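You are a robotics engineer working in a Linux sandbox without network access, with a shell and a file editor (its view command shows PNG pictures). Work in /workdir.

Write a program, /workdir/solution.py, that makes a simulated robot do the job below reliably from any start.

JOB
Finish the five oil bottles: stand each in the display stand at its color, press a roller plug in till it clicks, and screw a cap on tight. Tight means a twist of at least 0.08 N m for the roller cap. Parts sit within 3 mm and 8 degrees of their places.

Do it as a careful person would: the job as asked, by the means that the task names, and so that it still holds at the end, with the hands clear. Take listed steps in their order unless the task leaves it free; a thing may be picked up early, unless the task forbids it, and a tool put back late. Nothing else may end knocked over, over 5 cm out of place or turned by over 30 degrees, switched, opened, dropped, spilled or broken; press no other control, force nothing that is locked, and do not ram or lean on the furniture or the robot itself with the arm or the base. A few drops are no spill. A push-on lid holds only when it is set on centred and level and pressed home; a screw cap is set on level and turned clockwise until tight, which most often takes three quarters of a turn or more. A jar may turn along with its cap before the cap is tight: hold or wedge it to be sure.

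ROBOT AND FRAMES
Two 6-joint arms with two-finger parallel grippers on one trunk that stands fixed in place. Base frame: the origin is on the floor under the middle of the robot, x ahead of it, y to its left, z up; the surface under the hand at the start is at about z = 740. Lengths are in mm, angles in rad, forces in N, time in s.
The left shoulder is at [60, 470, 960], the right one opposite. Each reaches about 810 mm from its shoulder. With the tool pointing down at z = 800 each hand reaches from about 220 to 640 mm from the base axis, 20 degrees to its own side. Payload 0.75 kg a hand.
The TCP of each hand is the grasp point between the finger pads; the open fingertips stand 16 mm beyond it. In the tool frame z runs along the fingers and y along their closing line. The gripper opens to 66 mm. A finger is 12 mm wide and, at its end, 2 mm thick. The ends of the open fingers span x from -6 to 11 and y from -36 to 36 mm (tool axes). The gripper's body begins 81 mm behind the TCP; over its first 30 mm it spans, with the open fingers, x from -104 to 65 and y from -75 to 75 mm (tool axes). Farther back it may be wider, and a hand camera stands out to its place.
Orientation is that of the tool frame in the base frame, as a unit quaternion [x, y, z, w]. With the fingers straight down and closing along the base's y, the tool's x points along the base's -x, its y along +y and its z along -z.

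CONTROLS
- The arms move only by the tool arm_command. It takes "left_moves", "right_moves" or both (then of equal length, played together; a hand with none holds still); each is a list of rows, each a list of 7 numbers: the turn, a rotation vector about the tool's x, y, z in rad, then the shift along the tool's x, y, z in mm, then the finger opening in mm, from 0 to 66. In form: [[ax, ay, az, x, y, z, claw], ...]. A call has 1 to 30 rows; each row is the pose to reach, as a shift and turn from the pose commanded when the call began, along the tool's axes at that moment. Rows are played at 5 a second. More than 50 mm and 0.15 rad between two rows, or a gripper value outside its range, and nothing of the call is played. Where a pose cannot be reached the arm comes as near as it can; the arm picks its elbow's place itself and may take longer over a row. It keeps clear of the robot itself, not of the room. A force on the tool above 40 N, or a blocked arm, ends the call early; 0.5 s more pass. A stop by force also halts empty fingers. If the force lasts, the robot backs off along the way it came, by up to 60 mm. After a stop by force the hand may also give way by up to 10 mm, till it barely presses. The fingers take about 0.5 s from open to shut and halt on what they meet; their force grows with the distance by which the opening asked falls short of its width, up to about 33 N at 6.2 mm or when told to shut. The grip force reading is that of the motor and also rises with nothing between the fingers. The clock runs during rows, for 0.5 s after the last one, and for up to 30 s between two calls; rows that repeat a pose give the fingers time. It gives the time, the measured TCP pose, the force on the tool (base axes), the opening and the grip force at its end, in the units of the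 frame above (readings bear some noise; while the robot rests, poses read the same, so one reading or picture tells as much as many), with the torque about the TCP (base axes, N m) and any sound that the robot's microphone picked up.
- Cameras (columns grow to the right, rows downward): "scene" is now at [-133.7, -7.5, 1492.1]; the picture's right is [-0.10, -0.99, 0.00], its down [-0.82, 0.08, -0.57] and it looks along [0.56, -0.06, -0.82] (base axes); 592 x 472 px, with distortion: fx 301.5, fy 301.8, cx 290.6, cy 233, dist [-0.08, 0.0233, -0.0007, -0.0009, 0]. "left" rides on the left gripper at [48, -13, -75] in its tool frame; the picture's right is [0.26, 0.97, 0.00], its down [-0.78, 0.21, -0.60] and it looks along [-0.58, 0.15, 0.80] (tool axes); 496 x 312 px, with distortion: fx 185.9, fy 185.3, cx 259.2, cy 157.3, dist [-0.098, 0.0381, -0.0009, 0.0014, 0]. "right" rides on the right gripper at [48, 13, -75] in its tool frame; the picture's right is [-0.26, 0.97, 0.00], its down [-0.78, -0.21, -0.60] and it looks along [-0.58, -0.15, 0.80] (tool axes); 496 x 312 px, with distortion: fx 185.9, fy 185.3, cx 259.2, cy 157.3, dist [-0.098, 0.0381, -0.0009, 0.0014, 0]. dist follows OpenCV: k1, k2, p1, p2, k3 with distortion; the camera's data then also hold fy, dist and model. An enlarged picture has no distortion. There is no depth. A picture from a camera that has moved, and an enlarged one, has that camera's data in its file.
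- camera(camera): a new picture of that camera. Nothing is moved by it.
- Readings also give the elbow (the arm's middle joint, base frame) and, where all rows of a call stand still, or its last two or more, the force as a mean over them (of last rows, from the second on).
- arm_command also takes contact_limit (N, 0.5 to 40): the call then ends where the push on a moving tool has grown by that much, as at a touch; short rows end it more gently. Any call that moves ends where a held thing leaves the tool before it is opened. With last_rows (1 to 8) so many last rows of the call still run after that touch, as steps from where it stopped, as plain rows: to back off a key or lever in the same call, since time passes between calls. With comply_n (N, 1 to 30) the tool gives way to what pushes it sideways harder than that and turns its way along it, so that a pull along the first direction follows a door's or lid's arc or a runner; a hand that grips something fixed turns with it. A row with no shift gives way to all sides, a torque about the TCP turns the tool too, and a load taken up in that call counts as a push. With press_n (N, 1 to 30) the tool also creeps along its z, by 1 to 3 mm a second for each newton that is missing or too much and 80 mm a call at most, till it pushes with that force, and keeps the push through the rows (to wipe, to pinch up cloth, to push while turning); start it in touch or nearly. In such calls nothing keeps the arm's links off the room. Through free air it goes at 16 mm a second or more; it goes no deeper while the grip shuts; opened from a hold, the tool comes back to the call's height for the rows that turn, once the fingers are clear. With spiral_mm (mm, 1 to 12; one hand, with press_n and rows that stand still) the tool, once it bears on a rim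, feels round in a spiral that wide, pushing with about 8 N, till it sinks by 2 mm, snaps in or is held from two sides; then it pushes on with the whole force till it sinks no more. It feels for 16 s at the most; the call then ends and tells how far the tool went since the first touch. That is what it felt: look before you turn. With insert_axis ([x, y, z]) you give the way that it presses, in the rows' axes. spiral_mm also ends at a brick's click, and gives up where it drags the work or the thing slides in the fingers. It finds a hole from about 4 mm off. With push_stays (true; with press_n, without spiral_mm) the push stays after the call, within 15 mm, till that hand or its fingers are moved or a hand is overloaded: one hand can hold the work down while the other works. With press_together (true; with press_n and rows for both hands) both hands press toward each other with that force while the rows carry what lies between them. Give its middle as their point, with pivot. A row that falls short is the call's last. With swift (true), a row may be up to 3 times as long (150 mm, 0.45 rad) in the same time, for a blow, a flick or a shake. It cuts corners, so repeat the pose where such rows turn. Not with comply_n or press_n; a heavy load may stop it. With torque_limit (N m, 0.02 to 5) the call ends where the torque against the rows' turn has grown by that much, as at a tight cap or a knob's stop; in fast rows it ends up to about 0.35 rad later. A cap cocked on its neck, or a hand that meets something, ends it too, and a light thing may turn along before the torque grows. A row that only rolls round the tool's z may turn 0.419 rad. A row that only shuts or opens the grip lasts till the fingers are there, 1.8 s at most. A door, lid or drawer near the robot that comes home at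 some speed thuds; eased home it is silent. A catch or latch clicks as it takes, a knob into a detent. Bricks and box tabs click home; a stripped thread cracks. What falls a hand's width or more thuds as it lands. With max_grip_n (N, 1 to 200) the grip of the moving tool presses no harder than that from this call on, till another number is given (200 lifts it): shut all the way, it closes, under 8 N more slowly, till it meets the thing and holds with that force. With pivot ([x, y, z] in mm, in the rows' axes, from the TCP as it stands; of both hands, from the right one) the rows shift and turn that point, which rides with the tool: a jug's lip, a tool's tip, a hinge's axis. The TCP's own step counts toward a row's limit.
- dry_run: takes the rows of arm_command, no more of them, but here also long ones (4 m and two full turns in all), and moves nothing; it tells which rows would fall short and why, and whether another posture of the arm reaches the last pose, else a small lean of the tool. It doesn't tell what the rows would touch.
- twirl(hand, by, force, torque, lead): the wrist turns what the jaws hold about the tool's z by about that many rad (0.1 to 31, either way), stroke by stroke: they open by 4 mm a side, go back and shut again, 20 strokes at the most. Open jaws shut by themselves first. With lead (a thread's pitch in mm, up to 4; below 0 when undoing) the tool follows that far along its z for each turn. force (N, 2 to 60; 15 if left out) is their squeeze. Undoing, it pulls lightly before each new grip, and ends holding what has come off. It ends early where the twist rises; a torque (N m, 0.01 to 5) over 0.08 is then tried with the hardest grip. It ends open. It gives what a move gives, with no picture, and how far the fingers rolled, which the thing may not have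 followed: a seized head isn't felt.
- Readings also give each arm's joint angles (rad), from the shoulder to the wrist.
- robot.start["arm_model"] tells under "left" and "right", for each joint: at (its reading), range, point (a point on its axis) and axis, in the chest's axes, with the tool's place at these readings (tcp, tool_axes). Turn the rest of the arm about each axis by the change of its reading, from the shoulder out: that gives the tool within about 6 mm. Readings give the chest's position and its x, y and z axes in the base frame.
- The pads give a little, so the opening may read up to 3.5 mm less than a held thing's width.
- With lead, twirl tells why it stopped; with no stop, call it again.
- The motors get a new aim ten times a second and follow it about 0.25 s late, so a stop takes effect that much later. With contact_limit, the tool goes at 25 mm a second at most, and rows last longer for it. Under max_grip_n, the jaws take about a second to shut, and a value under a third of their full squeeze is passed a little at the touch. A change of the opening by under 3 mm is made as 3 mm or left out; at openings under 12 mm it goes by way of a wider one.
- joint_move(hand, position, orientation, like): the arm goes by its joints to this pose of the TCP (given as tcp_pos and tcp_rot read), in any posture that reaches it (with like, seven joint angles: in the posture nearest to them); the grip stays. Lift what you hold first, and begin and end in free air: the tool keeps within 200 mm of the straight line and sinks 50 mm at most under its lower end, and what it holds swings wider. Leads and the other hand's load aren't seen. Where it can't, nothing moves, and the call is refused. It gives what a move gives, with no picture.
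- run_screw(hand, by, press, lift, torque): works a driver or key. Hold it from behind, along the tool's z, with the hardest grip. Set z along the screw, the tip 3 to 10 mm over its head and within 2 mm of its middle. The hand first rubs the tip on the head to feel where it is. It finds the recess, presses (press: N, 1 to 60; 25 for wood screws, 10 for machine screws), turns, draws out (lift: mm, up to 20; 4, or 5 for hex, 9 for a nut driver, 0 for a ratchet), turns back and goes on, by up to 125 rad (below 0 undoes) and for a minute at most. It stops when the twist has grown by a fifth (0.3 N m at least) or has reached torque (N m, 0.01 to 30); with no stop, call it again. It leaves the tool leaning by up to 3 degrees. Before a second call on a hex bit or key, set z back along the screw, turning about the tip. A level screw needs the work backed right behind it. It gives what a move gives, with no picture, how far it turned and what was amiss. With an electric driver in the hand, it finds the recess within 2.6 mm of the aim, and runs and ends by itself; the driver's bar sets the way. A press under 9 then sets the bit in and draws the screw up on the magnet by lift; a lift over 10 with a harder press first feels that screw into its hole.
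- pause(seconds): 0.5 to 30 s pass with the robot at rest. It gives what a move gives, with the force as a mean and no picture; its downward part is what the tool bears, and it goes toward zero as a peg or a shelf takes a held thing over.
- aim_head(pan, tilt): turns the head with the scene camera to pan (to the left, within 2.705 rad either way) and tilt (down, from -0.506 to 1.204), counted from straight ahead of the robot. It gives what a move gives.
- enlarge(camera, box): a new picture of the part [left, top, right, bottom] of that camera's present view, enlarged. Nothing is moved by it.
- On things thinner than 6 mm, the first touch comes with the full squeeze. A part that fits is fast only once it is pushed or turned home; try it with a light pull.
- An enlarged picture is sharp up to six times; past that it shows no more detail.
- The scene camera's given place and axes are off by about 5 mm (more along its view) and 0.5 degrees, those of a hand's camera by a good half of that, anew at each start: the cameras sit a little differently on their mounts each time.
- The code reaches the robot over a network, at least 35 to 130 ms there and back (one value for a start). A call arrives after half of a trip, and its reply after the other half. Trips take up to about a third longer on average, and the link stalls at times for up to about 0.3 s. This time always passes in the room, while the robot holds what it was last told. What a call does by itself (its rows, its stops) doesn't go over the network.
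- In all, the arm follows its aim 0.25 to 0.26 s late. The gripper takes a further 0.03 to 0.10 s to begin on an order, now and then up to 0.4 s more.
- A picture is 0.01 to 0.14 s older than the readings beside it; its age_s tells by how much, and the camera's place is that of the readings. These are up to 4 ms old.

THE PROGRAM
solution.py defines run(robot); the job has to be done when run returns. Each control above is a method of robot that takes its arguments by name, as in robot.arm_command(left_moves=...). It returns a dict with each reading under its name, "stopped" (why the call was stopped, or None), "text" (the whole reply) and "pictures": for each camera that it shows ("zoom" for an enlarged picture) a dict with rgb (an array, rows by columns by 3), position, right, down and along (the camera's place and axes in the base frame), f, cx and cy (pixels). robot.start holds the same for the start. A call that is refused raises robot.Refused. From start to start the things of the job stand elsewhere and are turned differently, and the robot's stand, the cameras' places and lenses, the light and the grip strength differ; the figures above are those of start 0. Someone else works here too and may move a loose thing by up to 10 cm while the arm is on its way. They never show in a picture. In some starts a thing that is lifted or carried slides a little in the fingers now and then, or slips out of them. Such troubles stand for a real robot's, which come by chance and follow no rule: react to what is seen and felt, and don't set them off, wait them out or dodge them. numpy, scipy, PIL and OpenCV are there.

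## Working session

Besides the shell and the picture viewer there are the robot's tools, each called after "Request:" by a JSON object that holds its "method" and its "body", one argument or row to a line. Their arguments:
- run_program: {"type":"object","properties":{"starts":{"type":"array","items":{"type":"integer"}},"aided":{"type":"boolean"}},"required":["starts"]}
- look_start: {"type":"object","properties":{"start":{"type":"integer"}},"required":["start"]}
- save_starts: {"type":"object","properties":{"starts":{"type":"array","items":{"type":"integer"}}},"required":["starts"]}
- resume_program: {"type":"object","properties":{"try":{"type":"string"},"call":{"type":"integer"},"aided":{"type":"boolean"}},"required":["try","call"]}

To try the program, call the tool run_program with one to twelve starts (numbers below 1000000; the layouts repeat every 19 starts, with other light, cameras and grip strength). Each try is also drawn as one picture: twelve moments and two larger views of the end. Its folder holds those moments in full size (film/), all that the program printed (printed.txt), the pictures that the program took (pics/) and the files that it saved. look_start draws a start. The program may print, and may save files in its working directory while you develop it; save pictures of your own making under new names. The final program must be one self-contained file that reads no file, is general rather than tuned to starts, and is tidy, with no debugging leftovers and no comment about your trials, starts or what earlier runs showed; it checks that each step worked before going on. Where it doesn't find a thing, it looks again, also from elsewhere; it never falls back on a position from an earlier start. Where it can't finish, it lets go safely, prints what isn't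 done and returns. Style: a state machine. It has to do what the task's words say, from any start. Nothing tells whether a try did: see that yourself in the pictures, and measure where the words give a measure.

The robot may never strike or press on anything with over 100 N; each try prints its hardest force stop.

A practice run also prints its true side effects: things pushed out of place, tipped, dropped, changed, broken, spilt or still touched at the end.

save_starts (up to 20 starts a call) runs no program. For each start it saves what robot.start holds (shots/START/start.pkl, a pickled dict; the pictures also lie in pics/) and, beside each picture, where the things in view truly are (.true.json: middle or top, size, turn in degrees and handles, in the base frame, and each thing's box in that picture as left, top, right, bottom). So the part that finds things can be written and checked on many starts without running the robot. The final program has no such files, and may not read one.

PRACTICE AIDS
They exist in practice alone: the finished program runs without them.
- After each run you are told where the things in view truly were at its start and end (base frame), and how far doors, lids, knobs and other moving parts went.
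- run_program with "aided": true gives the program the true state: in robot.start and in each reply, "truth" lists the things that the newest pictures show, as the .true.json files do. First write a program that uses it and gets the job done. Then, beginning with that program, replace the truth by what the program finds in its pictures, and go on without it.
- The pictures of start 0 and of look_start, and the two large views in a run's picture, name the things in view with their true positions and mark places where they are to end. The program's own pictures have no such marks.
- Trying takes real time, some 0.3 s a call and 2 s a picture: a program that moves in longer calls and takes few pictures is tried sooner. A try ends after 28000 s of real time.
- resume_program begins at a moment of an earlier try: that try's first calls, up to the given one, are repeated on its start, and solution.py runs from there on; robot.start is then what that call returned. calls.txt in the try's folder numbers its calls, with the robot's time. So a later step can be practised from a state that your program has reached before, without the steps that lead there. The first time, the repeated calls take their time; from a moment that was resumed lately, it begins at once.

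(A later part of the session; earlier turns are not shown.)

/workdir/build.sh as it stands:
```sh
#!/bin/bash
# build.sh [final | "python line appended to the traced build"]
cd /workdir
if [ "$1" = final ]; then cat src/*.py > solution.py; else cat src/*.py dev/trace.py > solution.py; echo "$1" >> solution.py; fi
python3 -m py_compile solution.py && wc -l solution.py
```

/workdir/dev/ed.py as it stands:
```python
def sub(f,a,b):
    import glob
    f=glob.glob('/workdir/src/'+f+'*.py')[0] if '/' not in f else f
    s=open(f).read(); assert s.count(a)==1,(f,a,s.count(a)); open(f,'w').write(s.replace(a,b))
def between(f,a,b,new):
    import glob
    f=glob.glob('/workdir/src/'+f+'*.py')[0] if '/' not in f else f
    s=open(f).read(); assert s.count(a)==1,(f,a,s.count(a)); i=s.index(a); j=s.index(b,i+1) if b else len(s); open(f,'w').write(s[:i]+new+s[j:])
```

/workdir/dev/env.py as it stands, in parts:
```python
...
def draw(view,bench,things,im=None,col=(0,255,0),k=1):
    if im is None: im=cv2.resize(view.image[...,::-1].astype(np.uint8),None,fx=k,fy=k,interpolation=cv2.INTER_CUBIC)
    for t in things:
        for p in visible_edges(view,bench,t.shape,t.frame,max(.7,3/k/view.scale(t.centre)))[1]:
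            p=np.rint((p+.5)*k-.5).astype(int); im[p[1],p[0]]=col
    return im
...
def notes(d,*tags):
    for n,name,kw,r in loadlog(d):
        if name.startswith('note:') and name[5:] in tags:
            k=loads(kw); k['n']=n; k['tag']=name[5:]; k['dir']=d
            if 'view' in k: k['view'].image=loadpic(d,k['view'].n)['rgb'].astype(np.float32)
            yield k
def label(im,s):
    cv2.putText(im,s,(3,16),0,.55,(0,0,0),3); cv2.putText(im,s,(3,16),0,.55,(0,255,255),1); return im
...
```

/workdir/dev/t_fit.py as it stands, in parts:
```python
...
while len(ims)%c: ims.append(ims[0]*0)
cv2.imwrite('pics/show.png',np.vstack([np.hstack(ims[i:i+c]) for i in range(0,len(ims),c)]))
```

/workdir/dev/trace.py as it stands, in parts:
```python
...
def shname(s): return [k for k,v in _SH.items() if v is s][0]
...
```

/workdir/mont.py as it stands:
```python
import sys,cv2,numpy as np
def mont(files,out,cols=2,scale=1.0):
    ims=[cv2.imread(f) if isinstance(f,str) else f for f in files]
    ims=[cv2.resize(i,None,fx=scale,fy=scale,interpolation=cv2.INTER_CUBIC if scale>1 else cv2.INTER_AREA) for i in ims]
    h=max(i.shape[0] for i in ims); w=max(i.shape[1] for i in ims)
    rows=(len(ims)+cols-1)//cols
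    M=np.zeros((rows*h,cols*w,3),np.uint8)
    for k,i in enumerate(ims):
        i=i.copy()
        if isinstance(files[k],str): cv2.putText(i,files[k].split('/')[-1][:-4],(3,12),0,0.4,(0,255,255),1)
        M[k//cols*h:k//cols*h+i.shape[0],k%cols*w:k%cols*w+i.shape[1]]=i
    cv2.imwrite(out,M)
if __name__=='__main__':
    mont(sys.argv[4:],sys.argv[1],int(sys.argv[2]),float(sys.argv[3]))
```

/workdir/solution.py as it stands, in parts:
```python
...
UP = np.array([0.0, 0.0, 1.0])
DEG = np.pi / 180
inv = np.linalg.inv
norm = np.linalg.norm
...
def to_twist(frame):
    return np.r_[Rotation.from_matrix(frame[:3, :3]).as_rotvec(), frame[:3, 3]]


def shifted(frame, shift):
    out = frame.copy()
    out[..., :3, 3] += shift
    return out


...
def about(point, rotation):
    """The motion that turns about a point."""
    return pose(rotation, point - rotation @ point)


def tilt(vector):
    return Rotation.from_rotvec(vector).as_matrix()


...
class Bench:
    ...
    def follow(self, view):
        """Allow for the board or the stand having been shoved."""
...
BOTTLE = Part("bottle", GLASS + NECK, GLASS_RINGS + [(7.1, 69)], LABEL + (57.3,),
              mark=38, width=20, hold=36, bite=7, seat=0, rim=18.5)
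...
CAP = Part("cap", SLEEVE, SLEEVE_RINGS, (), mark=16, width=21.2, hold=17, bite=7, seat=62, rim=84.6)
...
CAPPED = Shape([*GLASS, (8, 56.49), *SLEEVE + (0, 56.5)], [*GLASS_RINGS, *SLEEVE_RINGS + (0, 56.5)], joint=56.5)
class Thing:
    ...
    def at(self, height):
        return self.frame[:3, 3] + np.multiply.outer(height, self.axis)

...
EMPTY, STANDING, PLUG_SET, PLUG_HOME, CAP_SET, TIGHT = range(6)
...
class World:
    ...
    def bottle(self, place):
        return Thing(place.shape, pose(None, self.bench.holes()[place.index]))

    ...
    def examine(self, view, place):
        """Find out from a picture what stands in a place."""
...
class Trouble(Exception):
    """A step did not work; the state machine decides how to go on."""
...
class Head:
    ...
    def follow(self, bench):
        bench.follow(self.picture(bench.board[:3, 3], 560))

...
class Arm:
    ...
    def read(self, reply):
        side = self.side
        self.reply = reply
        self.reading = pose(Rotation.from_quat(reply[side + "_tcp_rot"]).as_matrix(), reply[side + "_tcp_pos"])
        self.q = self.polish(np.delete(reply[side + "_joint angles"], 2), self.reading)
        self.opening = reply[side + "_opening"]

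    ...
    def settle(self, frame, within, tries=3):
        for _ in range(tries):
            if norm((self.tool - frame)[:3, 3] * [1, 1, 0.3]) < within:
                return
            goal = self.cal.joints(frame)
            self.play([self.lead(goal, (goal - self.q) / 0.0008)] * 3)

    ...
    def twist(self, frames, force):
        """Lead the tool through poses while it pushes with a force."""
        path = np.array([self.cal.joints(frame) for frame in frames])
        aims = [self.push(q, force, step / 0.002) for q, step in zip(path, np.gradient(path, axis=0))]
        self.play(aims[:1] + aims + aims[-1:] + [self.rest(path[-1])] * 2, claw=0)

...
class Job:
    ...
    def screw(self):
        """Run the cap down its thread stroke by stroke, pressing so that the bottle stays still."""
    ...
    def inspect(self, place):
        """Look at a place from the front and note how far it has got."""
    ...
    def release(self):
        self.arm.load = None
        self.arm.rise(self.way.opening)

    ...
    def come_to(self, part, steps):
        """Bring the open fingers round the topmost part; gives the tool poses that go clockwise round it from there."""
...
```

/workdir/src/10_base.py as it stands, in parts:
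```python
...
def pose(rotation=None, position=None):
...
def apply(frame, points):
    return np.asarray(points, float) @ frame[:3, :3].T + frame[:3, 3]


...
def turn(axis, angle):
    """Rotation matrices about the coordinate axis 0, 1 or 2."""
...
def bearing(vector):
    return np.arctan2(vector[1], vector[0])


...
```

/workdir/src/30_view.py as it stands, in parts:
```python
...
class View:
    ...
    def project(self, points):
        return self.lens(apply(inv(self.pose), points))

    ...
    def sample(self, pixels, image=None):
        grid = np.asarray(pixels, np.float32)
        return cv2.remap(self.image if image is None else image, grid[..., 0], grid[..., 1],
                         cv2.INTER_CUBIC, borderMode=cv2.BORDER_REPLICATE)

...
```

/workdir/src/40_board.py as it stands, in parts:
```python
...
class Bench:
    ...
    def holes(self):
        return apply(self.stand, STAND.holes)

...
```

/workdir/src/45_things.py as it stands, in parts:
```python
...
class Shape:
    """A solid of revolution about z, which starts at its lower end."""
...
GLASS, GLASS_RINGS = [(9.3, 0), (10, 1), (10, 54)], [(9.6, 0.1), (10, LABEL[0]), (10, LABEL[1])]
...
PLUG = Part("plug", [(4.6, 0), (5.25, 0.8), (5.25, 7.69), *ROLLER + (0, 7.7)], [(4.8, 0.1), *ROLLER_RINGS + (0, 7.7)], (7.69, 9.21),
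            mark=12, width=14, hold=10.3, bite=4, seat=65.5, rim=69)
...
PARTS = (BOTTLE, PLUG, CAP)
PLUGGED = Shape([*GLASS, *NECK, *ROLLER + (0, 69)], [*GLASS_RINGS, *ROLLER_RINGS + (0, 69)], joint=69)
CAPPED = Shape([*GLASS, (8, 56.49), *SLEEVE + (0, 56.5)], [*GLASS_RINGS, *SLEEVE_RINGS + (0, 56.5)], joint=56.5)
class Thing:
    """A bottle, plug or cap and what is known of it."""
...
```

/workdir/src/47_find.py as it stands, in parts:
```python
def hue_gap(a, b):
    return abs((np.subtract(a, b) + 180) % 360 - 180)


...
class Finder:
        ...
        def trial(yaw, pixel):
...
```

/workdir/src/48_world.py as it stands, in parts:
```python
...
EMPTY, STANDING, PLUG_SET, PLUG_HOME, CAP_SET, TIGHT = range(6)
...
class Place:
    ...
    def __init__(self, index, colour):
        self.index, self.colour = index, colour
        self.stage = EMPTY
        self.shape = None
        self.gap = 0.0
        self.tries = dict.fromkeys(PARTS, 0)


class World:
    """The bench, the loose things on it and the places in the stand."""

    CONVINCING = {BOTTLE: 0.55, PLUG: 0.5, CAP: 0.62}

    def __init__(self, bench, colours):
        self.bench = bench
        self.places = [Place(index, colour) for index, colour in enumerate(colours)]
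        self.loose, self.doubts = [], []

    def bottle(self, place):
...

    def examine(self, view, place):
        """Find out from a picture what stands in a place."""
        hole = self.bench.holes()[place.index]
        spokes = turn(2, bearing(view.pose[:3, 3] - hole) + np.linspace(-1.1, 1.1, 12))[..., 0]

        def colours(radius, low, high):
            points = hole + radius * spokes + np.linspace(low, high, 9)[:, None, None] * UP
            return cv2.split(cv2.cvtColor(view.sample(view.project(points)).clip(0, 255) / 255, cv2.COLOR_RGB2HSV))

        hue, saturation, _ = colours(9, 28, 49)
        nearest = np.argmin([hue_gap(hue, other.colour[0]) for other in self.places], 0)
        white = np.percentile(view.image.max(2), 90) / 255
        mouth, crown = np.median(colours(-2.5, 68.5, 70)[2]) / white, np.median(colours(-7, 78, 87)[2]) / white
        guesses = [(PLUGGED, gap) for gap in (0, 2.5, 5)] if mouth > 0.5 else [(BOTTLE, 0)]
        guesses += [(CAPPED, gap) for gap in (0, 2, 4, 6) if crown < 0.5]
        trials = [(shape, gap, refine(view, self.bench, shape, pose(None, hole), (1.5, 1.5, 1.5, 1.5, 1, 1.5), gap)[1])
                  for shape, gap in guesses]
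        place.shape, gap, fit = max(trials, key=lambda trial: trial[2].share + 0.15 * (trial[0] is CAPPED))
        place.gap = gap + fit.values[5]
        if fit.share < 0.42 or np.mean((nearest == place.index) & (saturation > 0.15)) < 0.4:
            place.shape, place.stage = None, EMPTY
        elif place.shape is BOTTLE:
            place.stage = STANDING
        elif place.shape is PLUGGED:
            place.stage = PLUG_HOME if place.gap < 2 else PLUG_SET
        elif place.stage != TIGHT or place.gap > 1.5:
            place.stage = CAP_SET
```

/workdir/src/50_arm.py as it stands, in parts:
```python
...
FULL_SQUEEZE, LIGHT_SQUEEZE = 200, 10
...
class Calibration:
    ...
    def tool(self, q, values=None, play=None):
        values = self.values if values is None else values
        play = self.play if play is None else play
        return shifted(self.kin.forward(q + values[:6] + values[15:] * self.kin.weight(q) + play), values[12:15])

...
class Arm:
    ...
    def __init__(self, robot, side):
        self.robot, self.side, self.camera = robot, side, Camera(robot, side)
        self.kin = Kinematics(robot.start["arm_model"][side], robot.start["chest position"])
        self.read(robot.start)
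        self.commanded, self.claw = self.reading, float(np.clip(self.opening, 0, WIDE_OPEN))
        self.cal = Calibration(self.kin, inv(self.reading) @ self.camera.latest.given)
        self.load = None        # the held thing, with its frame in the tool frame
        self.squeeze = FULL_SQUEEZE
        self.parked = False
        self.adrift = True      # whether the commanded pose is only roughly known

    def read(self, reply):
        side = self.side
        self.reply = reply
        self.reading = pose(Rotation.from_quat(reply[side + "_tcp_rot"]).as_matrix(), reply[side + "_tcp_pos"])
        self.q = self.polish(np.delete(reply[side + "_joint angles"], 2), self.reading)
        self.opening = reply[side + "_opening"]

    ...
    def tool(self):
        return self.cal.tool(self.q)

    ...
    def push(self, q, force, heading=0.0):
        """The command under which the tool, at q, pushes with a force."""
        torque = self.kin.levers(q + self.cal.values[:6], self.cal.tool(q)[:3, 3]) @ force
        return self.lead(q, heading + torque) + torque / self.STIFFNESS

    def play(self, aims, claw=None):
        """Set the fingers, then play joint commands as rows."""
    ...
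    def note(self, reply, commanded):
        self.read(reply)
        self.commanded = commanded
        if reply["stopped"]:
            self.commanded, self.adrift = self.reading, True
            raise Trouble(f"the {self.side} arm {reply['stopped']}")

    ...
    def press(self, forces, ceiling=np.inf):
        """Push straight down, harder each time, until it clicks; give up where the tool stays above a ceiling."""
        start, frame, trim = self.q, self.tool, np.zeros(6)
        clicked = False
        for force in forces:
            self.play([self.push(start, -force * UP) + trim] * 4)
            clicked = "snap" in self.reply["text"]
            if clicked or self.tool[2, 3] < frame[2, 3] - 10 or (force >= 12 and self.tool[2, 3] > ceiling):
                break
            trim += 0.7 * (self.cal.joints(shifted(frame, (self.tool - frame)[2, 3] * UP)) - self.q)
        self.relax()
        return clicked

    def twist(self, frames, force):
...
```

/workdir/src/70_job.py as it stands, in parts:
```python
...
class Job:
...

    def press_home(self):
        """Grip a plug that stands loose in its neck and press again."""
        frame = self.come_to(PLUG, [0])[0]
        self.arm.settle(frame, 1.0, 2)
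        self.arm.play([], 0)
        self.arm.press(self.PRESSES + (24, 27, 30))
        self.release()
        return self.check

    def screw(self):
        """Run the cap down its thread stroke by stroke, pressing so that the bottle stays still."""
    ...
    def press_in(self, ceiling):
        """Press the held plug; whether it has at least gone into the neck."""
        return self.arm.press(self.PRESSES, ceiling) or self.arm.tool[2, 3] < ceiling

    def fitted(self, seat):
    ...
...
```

Request:
{"method": "resume_program", "body": {
  "try": "runs/031_start62",
  "call": 490,
  "aided": true
}}

```text
start 62: the program ran to its end; ended at 1280 s after 179 calls; force stops 0; side effects: none; picture: runs/033_start62/film.png
truly, at the start (base frame, mm): lavender blend bottle middle [219.0, 2.0, 774.0], turned -140.0 degrees; mint blend bottle middle [318.0, 179.0, 774.0], turned 138.0 degrees; rose blend bottle middle [286.0, -127.0, 783.0], turned 116.0 degrees; lemon blend bottle middle [230.0, 80.0, 774.0], turned 90.0 degrees; juniper blend bottle middle [269.0, 27.0, 783.0], turned -121.0 degrees; roller plug middle [279.0, -216.0, 756.0], turned -81.0 degrees; roller cap middle [342.0, -344.0, 759.0], turned 134.0 degrees; roller plug middle [229.0, -235.0, 747.0], turned 174.0 degrees; roller cap middle [348.0, -399.0, 759.0], turned -72.0 degrees; roller cap middle [363.0, -445.0, 759.0], turned -56.0 degrees; roller plug middle [266.0, -365.0, 756.0], turned 135.0 degrees; roller cap middle [427.0, -330.0, 759.0], turned -22.0 degrees; roller plug middle [268.0, -464.0, 756.0], turned -35.0 degrees; roller cap middle [517.0, -368.0, 759.0], turned 155.0 degrees; display stand middle [432.0, -160.0, 763.0], turned -90.0 degrees
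truly, at the end (base frame, mm): lavender blend bottle middle [448.0, -64.0, 791.0], turned 153.0 degrees; mint blend bottle middle [447.0, -112.0, 791.0], turned 66.0 degrees; rose blend bottle middle [445.0, -158.0, 791.0], turned 44.0 degrees; lemon blend bottle middle [444.0, -205.0, 791.0], turned 38.0 degrees; juniper blend bottle middle [442.0, -253.0, 791.0], turned -154.0 degrees; roller plug middle [447.0, -112.0, 830.0], turned 98.0 degrees; roller cap middle [342.0, -345.0, 759.0], turned 134.0 degrees; roller plug middle [444.0, -205.0, 830.0], turned -8.0 degrees; roller cap middle [348.0, -399.0, 759.0], turned -72.0 degrees; roller cap middle [363.0, -445.0, 759.0], turned -56.0 degrees; roller plug middle [445.0, -159.0, 830.0], turned -127.0 degrees; roller cap middle [448.0, -64.0, 829.0], turned -106.0 degrees; roller cap middle [517.0, -368.0, 759.0], turned 155.0 degrees; display stand middle [437.0, -158.0, 763.0], turned -92.0 degrees; bottling board middle [387.0, -160.0, 752.0], turned -90.0 degrees; bottle leaflet middle [689.0, -158.0, 873.0], turned -92.0 degrees
```

```bash
cd /workdir; cut -c1-270 runs/033_start62/out.txt | sed 's/\.0//g'
```

```text
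   0 TIGHTEN t0 
   4       line [0.6 1.4 2.6]
  19 TORQUE 0 0 0 0 35 [17, 7, -18, 15, 25, -55, -43, -52, -55, -37, 1, -36] [('b', -29, 0), ('c', 148, 0), ([432, -160, 763], 0)] [('b', -29, 0), ('c', 148, 0), ([432, -160, 763], 0)]
  26       line [-1  1 -0.3]
  41 TORQUE 6 4 11 2 0 [-3, -62, -64, -51, -55, -65, -23, -43, -7, -28, -26, -44] [('b', -29, 7), ('c', 151, 7), ([432, -160, 763], 0)] [('b', -34, 7), ('c', 105, 7), ([432, -160, 763], 0)]
  48       line [0.6 0.6 0]
  63 TORQUE 6 4 11 2 0 [-12, -15, 23, -11, -74, -62, -94, -106, -84, -83, -120, -139] [('b', -33, 7), ('c', 107, 7), ([432, -160, 763], 0)] [('b', -39, 7), ('c', 72, 7), ([432, -160, 763], 0)]
  70       line [-0.7 -1.6 -1.4]
  85 TORQUE 6 4 11 2 0 [-26, -73, -216, -168, -146, -143, -161, -112, -123, -218, -219, -275] [('b', -37, 7), ('c', 74, 7), ([432, -160, 763], 0)] [('b', -61, 7), ('c', 39, 7), ([433, -160, 763], 0)]
  92       line [-0.6 -0.8 -1.9]
 107 TORQUE 0 0 11 0 0 [-98, -46, -66, -108, -59, -66, -69, -68, -106, -19, -95, -63] [('b', -62, 0), ('c', 39, 0), ([433, -160, 763], 0)] [('b', -100, 0), ('c', 1, 0), ([433, -161, 763], 0)]
 114       line [-0.5  1.4 -1]
 129 TORQUE 0 0 22 0 0 [-50, -99, -97, -138, -167, -120, -129, -103, -112, -122, -151, -141] [('b', -94, 2), ('c', 7, 2), ([433, -161, 763], 0)] [('b', -132, 3), ('c', -31, 3), ([432, -161, 763], 0)]
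 136       line [ 1.9 -0.9 -0.5]
 151 TORQUE 8 7 11 2 0 [-129, -208, -266, -238, -202, -208, -288, -246, -260, -229, -178, -219] [('b', -128, 7), ('c', -28, 7), ([432, -161, 763], 0)] [('b', -166, 8), ('c', -66, 8), ([432, -162, 763], 0)]
 158       line [2 0.4 0.3]
 173 TORQUE 6 8 20 2 0 [-61, -186, -170, -218, -204, -149, -212, -189, -237, -214, -228, -197] [('b', -163, 6), ('c', -63, 6), ([435, -159, 763], 0)] [('b', 155, 7), ('c', -104, 7), ([435, -160, 763], 0)]
 179    examine 4 stage 4 gap -0.1 bottle [  0   1.4 791] t0 cap [  0   1.4 829] t0 stand [ 437 -158  763] t0 rel 101
 179    by right lean 0 cost 1 open 35
 179 END [3, 3, 3, 3, 4] t1279 cpu 4
```

```bash
cd /workdir && cat > /tmp/e.py <<'EOF'
exec(open('/workdir/dev/ed.py').read())
between('70','    def screw(self):','    # ---- ending','''    def screw(self):
        """Run the cap down its thread stroke by stroke, pressing so that the bottle stays still."""
        if self.place.gap > 0.9:
            arc = self.come_to(CAP, range(3, 23))
            self.strokes(arc, arc, -6 * UP, spare=0)
            return self.check
        return self.tighten

    def tighten(self):
        """Cant the bottle so that it wedges in its hole, where it holds about twice the twist needed, and turn until it slips."""
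        place, arc = self.place, self.come_to(CAP, range(3, 6))
        aside = arc[len(arc) // 2][:3, 1] * self.arm.kin.sense
        hinge = np.cross(UP, aside) * DEG
        foot, head = self.world.bottle(place).at(np.array([BOTTLE.rim / 2, CAPPED.length - 7]))
        cants = [about(foot, tilt(7 * share * hinge)) @ about(head, tilt(5 * share * hinge)) for share in np.linspace(0, 1, 5)]
        path = [cant @ arc[0] for cant in cants] + [cants[-1] @ frame for frame in arc] + [cant @ arc[-1] for cant in cants[::-1]]
        self.strokes(arc, path, -11 * UP + 2 * aside, spare=0.8)
        before = place.gap
        self.inspect(place)
        if place.stage == CAP_SET and (place.gap < 0.15 or before - 0.08 < place.gap < 0.6):
            place.stage = TIGHT
        return self.choose

''')
between('70','    def stroke(','\n\nCALIBRATION_POSES','''    def strokes(self, arc, path, force, spare):
        """Turn the cap along a path, going back along the arc with open fingers, as often as its gap calls for."""
        arm = self.arm
        gain = (len(arc) - 1) * norm(to_twist(inv(arc[0]) @ arc[1])[:3]) - 0.12
        for stroke in range(int((max(self.place.gap, 0) / self.PITCH * 2 * np.pi + spare) / gain) + 1):
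            if stroke:
                arm.follow(arc[::-1], self.way.opening)
            arm.settle(arc[0], 1.5, 2)
            arm.twist(path, force)
            if arm.opening < CAP.width - 4.5:
                raise Trouble("the fingers lost the cap")
        self.release()
''')
EOF
python3 /tmp/e.py; python3 -m pyflakes solution.py 2>/dev/null | head -5; cat > dev/t_ex2.py <<'EOF'
exec(open('/workdir/dev/env.py').read())
for d in sys.argv[1:]:
  old={int(l.split()[0]):l.split() for l in open(d+'/out.txt') if ' examine ' in l}
  for k in list(notes(d,'examine'))[:22]:
    w=k['world']; p=w.places[k['index']]; k['view'].pose=shifted(k['view'].pose,-1.6*UP*('031' in d)); w.examine(k['view'],p); o=old[k['n']]
    if min(p.stage,4)!=min(int(o[4]),4) or abs(p.gap-float(o[6]))>.2: print(d[-2:],k['n'],o[4],o[6],'->',p.stage,'%.1f'%p.gap,end='; ')
EOF
python3 dev/t_ex2.py runs/031_start{59,61,62,66}; ./build.sh "STOP=lambda j,name: RB[0].n>1200"
```

```text
59 94 0 0.0 -> 0 3.8; 59 453 0 0.0 -> 0 2.6; 61 188 0 0.0 -> 0 -0.6; 61 215 0 0.0 -> 0 0.6; 61 260 0 0.0 -> 0 -0.4; 61 287 0 0.0 -> 0 0.3; 61 332 0 0.0 -> 0 0.5; 61 360 0 0.0 -> 0 5.4; 61 433 0 0.0 -> 0 5.5; 61 505 0 0.0 -> 0 3.7; 61 550 0 0.0 -> 0 0.4; 61 578 0 0.0 -> 0 5.8; 61 651 0 0.0 -> 0 3.6; 61 696 0 0.0 -> 0 0.6; 61 724 0 0.0 -> 0 5.6; 61 769 0 0.0 -> 0 0.2; 61 797 0 0.0 -> 0 4.2; 62 186 1 0.0 -> 3 -1.3; 62 273 2 1.4 -> 3 1.3; 62 337 3 -0.1 -> 3 -1.4; 62 470 4 5.4 -> 4 3.1; 62 678 4 5.3 -> 4 4.8; 66 242 0 0.0 -> 3 0.1; 66 278 0 0.0 -> 3 0.1; 66 316 0 0.0 -> 3 0.1; 66 359 0 0.0 -> 3 0.1; 66 395 0 0.0 -> 3 0.1; 66 442 0 0.0 -> 3 0.1; 66 478 0 0.0 -> 3 0.1; 66 513 0 0.0 -> 3 0.1; 66 551 0 0.0 -> 3 0.1; 66 588 0 0.0 -> 3 0.1; 66 624 0 0.0 -> 3 0.1; 66 658 0 0.0 -> 3 0.1; 66 696 0 0.0 -> 3 0.1; 66 732 0 0.0 -> 3 0.1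; 1900 solution.py
```

```bash
cd /workdir && cat > dev/t_ex.py <<'EOF'
exec(open('/workdir/dev/env.py').read())
ims=[]; jobs={}
for a in sys.argv[1:]:
    if not a.isdigit(): d='runs/'+a.replace('_','_start'); jobs[d]=[]
    else: jobs[d].append(int(a))
_r=refine; L=[]
def refine(v,b,s,f,sp,gap=0,**k):
    F,fit=_r(v,b,s,f,sp,gap,**k); L.append((fit.share,s,gap,F,fit)); return F,fit
for d,N in jobs.items():
  for k in notes(d,'examine'):
    if k['n'] not in N: continue
    w,v=k['world'],k['view']; v.pose=shifted(v.pose,-1.6*UP*('031' in d)); p=w.places[k['index']]; L.clear(); w.examine(v,p)
    print(k['n'],*['%s %.2f %s g%.1f;'%(shname(s),sh,fit.values[2:5],g+fit.values[5]) for sh,s,g,F,fit in L])
    sh,s,g,F,fit=max(L,key=lambda x:x[0])
    im=draw(v,w.bench,[Thing(s,pose(None,w.bench.holes()[p.index]))],col=(0,0,255)); im=draw(v,w.bench,[Thing(s,F)],im)
    c=v.project(w.bench.holes()[p.index]+52*UP).astype(int); x0=int(np.clip(c[0]-80,0,im.shape[1]-160))
    ims.append(label(np.ascontiguousarray(im[:,x0:x0+160]),'%d s%d %.1f'%(k['n'],p.stage,p.gap)))
c=min(8,len(ims))
while len(ims)%c: ims.append(ims[0]*0)
cv2.imwrite('pics/show.png',np.vstack([np.hstack(ims[i:i+c]) for i in range(0,len(ims),c)]))
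EOF
python3 dev/t_ex.py 031_62 186 273 337 470 678 505
```

```text
186 PLUGGED 0.59 [-1.1  1.8  0.2] g-1.3; PLUGGED 0.57 [-1.3  1.8  0.4] g0.2; PLUGGED 0.53 [-1.2  1.8  0.3] g7.3;
273 PLUGGED 0.67 [-0.2 -0.2 -0.3] g1.3; PLUGGED 0.67 [-0.2 -0.2 -0.3] g1.3; PLUGGED 0.66 [-0.1 -0.1 -0.4] g1.4;
337 PLUGGED 0.57 [-0.8 -0.1  0.7] g-1.4; PLUGGED 0.57 [-0.5  0.0  0.3] g0.8; PLUGGED 0.52 [-0.6  0.0  0.4] g5.1;
470 BOTTLE 0.66 [-0.5 -0.7  0.3] g0.0; CAPPED 0.84 [-0.8 -0.8  2.3] g3.1; CAPPED 0.84 [-0.6 -0.7  0.3] g5.3; CAPPED 0.83 [-0.6 -0.7  0.2] g5.3; CAPPED 0.83 [-0.6 -0.7  0.2] g5.3;
505 BOTTLE 0.60 [-0.9 -0.3  0.4] g0.0; CAPPED 0.80 [-0.9 -0.3  0.3] g-0.0; CAPPED 0.80 [-0.8 -0.3  0.3] g-0.0; CAPPED 0.80 [-0.8 -0.2  0.2] g-0.0; CAPPED 0.63 [-0.9 -0.3  0.3] g3.8;
678 BOTTLE 0.57 [-0.6  0.2  0.5] g0.0; CAPPED 0.78 [-0.8  0.1  0.8] g4.8; CAPPED 0.78 [-0.6  0.2  0.5] g5.3; CAPPED 0.78 [-0.6  0.2  0.5] g5.3; CAPPED 0.77 [-0.6  0.2  0.5] g5.3;
```

View /workdir/pics/show.png

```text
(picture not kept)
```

```bash
cd /workdir && cat > /tmp/e.py <<'EOF'
exec(open('/workdir/dev/ed.py').read())
between('48','    def examine(',None,'''    def examine(self, view, place):
        """Find out from a picture what stands in a place."""
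        hole = self.bench.holes()[place.index]
        frame, body = refine(view, self.bench, BODY, pose(None, hole), (1, 1, 1.5, 1.5, 0.7, 0.01))
        spokes = turn(2, bearing(view.pose[:3, 3] - hole) + np.linspace(-1.1, 1.1, 12))[..., 0]

        def colours(radius, low, high):
            points = apply(frame, radius * spokes + np.linspace(low, high, 9)[:, None, None] * UP)
            return cv2.split(cv2.cvtColor(view.sample(view.project(points)).clip(0, 255) / 255, cv2.COLOR_RGB2HSV))

        hue, saturation, _ = colours(9, 28, 49)
        nearest = np.argmin([hue_gap(hue, other.colour[0]) for other in self.places], 0)
        if body.share < 0.45 or np.mean((nearest == place.index) & (saturation > 0.15)) < 0.4:
            place.update(None, 0.0)
            return
        white = np.percentile(view.image.max(2), 90) / 255
        mouth, crown = np.median(colours(-2.5, 68.5, 70)[2]) / white, np.median(colours(-7, 78, 87)[2]) / white
        guesses = [(PLUGGED, 0), (PLUGGED, 3.6)] if mouth > 0.45 else [(BOTTLE, 0)]
        guesses += [(CAPPED, gap) for gap in (0, 1.8, 3.6, 5.4, 7.2) if crown < 0.5]
        trials = [(shape, gap, refine(view, self.bench, shape, frame, (1, 1, 0.7, 0.7, 0.2, 1.5), gap, thorough=False)[1])
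                  for shape, gap in guesses]
        shape, gap, fit = max(trials, key=lambda trial: trial[2].share + 0.15 * (trial[0] is CAPPED))
        place.update(shape, gap + fit.values[5])
''')
between('48','        self.shape = None\n','\n\nclass World','''        self.shape = None
        self.gap = 0.0          # by which the plug or cap stands above its home
        self.clicked = False
        self.tries = dict.fromkeys(PARTS, 0)

    def update(self, shape, gap):
        self.shape, self.gap = shape, gap
        self.clicked &= shape is not BOTTLE
        self.stage = {None: EMPTY, BOTTLE: STANDING, PLUGGED: PLUG_HOME if self.clicked else PLUG_SET,
                      CAPPED: TIGHT if self.stage == TIGHT and gap < 1 else CAP_SET}[shape]
''')
sub('45','PLUGGED = Shape(','BODY = Shape(GLASS, GLASS_RINGS)\nPLUGGED = Shape(')
sub('70','''        return self.arm.press(self.PRESSES, ceiling) or self.arm.tool[2, 3] < ceiling
''','''        self.place.clicked = self.arm.press(self.PRESSES, ceiling)
        return self.place.clicked or self.arm.tool[2, 3] < ceiling
''')
between('70','    def press_home(self):','    def screw(','''    def press_home(self):
        """Grip a plug that has not clicked and press harder. One that sits flush and does not yield was home already."""
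        place, frame = self.place, self.come_to(PLUG, [0])[0]
        self.arm.settle(frame, 1.2, 2)
        self.arm.play([], 0)
        place.clicked = self.arm.press(self.PRESSES[1:] + (24, 27, 30)) or (place.gap < 1.5 and place.tries[PLUG] > 2)
        self.release()
        return self.check

''')
between('50','        clicked = False\n','            trim +=','''        snaps = self.snaps
        for force in forces:
            self.play([self.push(start, -force * UP) + trim] * 4)
            if self.snaps > snaps or self.tool[2, 3] < frame[2, 3] - 10 or (force >= 12 and self.tool[2, 3] > ceiling):
                break
''')
sub('50','        return clicked\n','        return self.snaps > snaps\n')
sub('50','''        self.commanded = commanded
''','''        self.commanded = commanded
        self.snaps += any(sound in reply["text"] for sound in ("snap", "click"))
''')
sub('50','''        self.squeeze = FULL_SQUEEZE
''','''        self.squeeze = FULL_SQUEEZE
        self.snaps = 0
''')
sub('50','        self.reply = reply\n','')
EOF
python3 /tmp/e.py; echo "Place.clicked=True" >> dev/env.py; sed -i 's/if min(p.stage,4)/if (p.stage or int(o[4])) and (min(p.stage,4)/; s/float(o\[6\]))>.2:/float(o[6]))>.15):/' dev/t_ex2.py; cat >> dev/t_ex2.py <<'EOF'
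print(); print(np.sort(BS)[:30])
EOF
sed -i '1a BS=[]; _r=refine\ndef refine(v,b,s,*a,**k):\n    r=_r(v,b,s,*a,**k); BS.extend([r[1].share]*(s is BODY)); return r' dev/t_ex2.py; python3 dev/t_ex2.py runs/031_start{57,59,61,62,65}; ./build.sh "STOP=lambda j,name: RB[0].n>1200"
```

```text
57 720 4 5.3 -> 4 5.1; 57 747 4 0.4 -> 4 0.2; 59 328 3 0.7 -> 3 0.5; 59 491 2 3.6 -> 3 3.6; 59 639 4 5.3 -> 4 4.9; 59 659 4 0.3 -> 4 0.1; 59 673 5 -0.1 -> 5 -0.3; 62 273 2 1.4 -> 3 2.1; 62 337 3 -0.1 -> 3 0.6; 65 387 4 5.4 -> 4 5.1; 65 528 4 5.3 -> 4 5.0; 65 568 5 -0.1 -> 5 -0.3; 65 610 4 5.3 -> 4 5.1; 65 626 4 0.3 -> 4 0.1; 65 641 5 -0.1 -> 5 -0.3; 
[0.2 0.2 0.2 0.4 0.4 0.4 0.4 0.4 0.4 0.4 0.4 0.4 0.4 0.4 0.4 0.4 0.4 0.4 0.4 0.4 0.4 0.6 0.7 0.7 0.7 0.7 0.7 0.7 0.7 0.7]
1905 solution.py
```

```bash
cd /workdir && cat > /tmp/e.py <<'EOF'
exec(open('/workdir/dev/ed.py').read())
sub('48','(1, 1, 0.7, 0.7, 0.2, 1.5)','(1.5, 1.5, 1.5, 1.5, 0.8, 1.5)')
sub('48','body.share < 0.45','body.share < 0.52')
EOF
python3 /tmp/e.py; python3 dev/t_ex2.py runs/031_start{57,59,62,65}; ./build.sh "STOP=lambda j,name: RB[0].n>1200"
```

```text
59 328 3 0.7 -> 3 0.4; 59 396 3 0.1 -> 3 -0.1; 59 491 2 3.6 -> 3 3.5; 59 612 3 0.2 -> 3 0.0; 59 775 3 0.1 -> 3 -0.1; 62 273 2 1.4 -> 3 2.0; 62 337 3 -0.1 -> 3 0.5; 62 386 3 0.2 -> 3 0.0; 
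[0.2 0.2 0.6 0.7 0.7 0.7 0.7 0.7 0.7 0.7 0.7 0.7 0.7 0.7 0.7 0.7 0.7 0.7 0.7 0.7 0.7 0.7 0.7 0.7 0.8 0.8 0.8 0.8 0.8 0.8]
1905 solution.py
```

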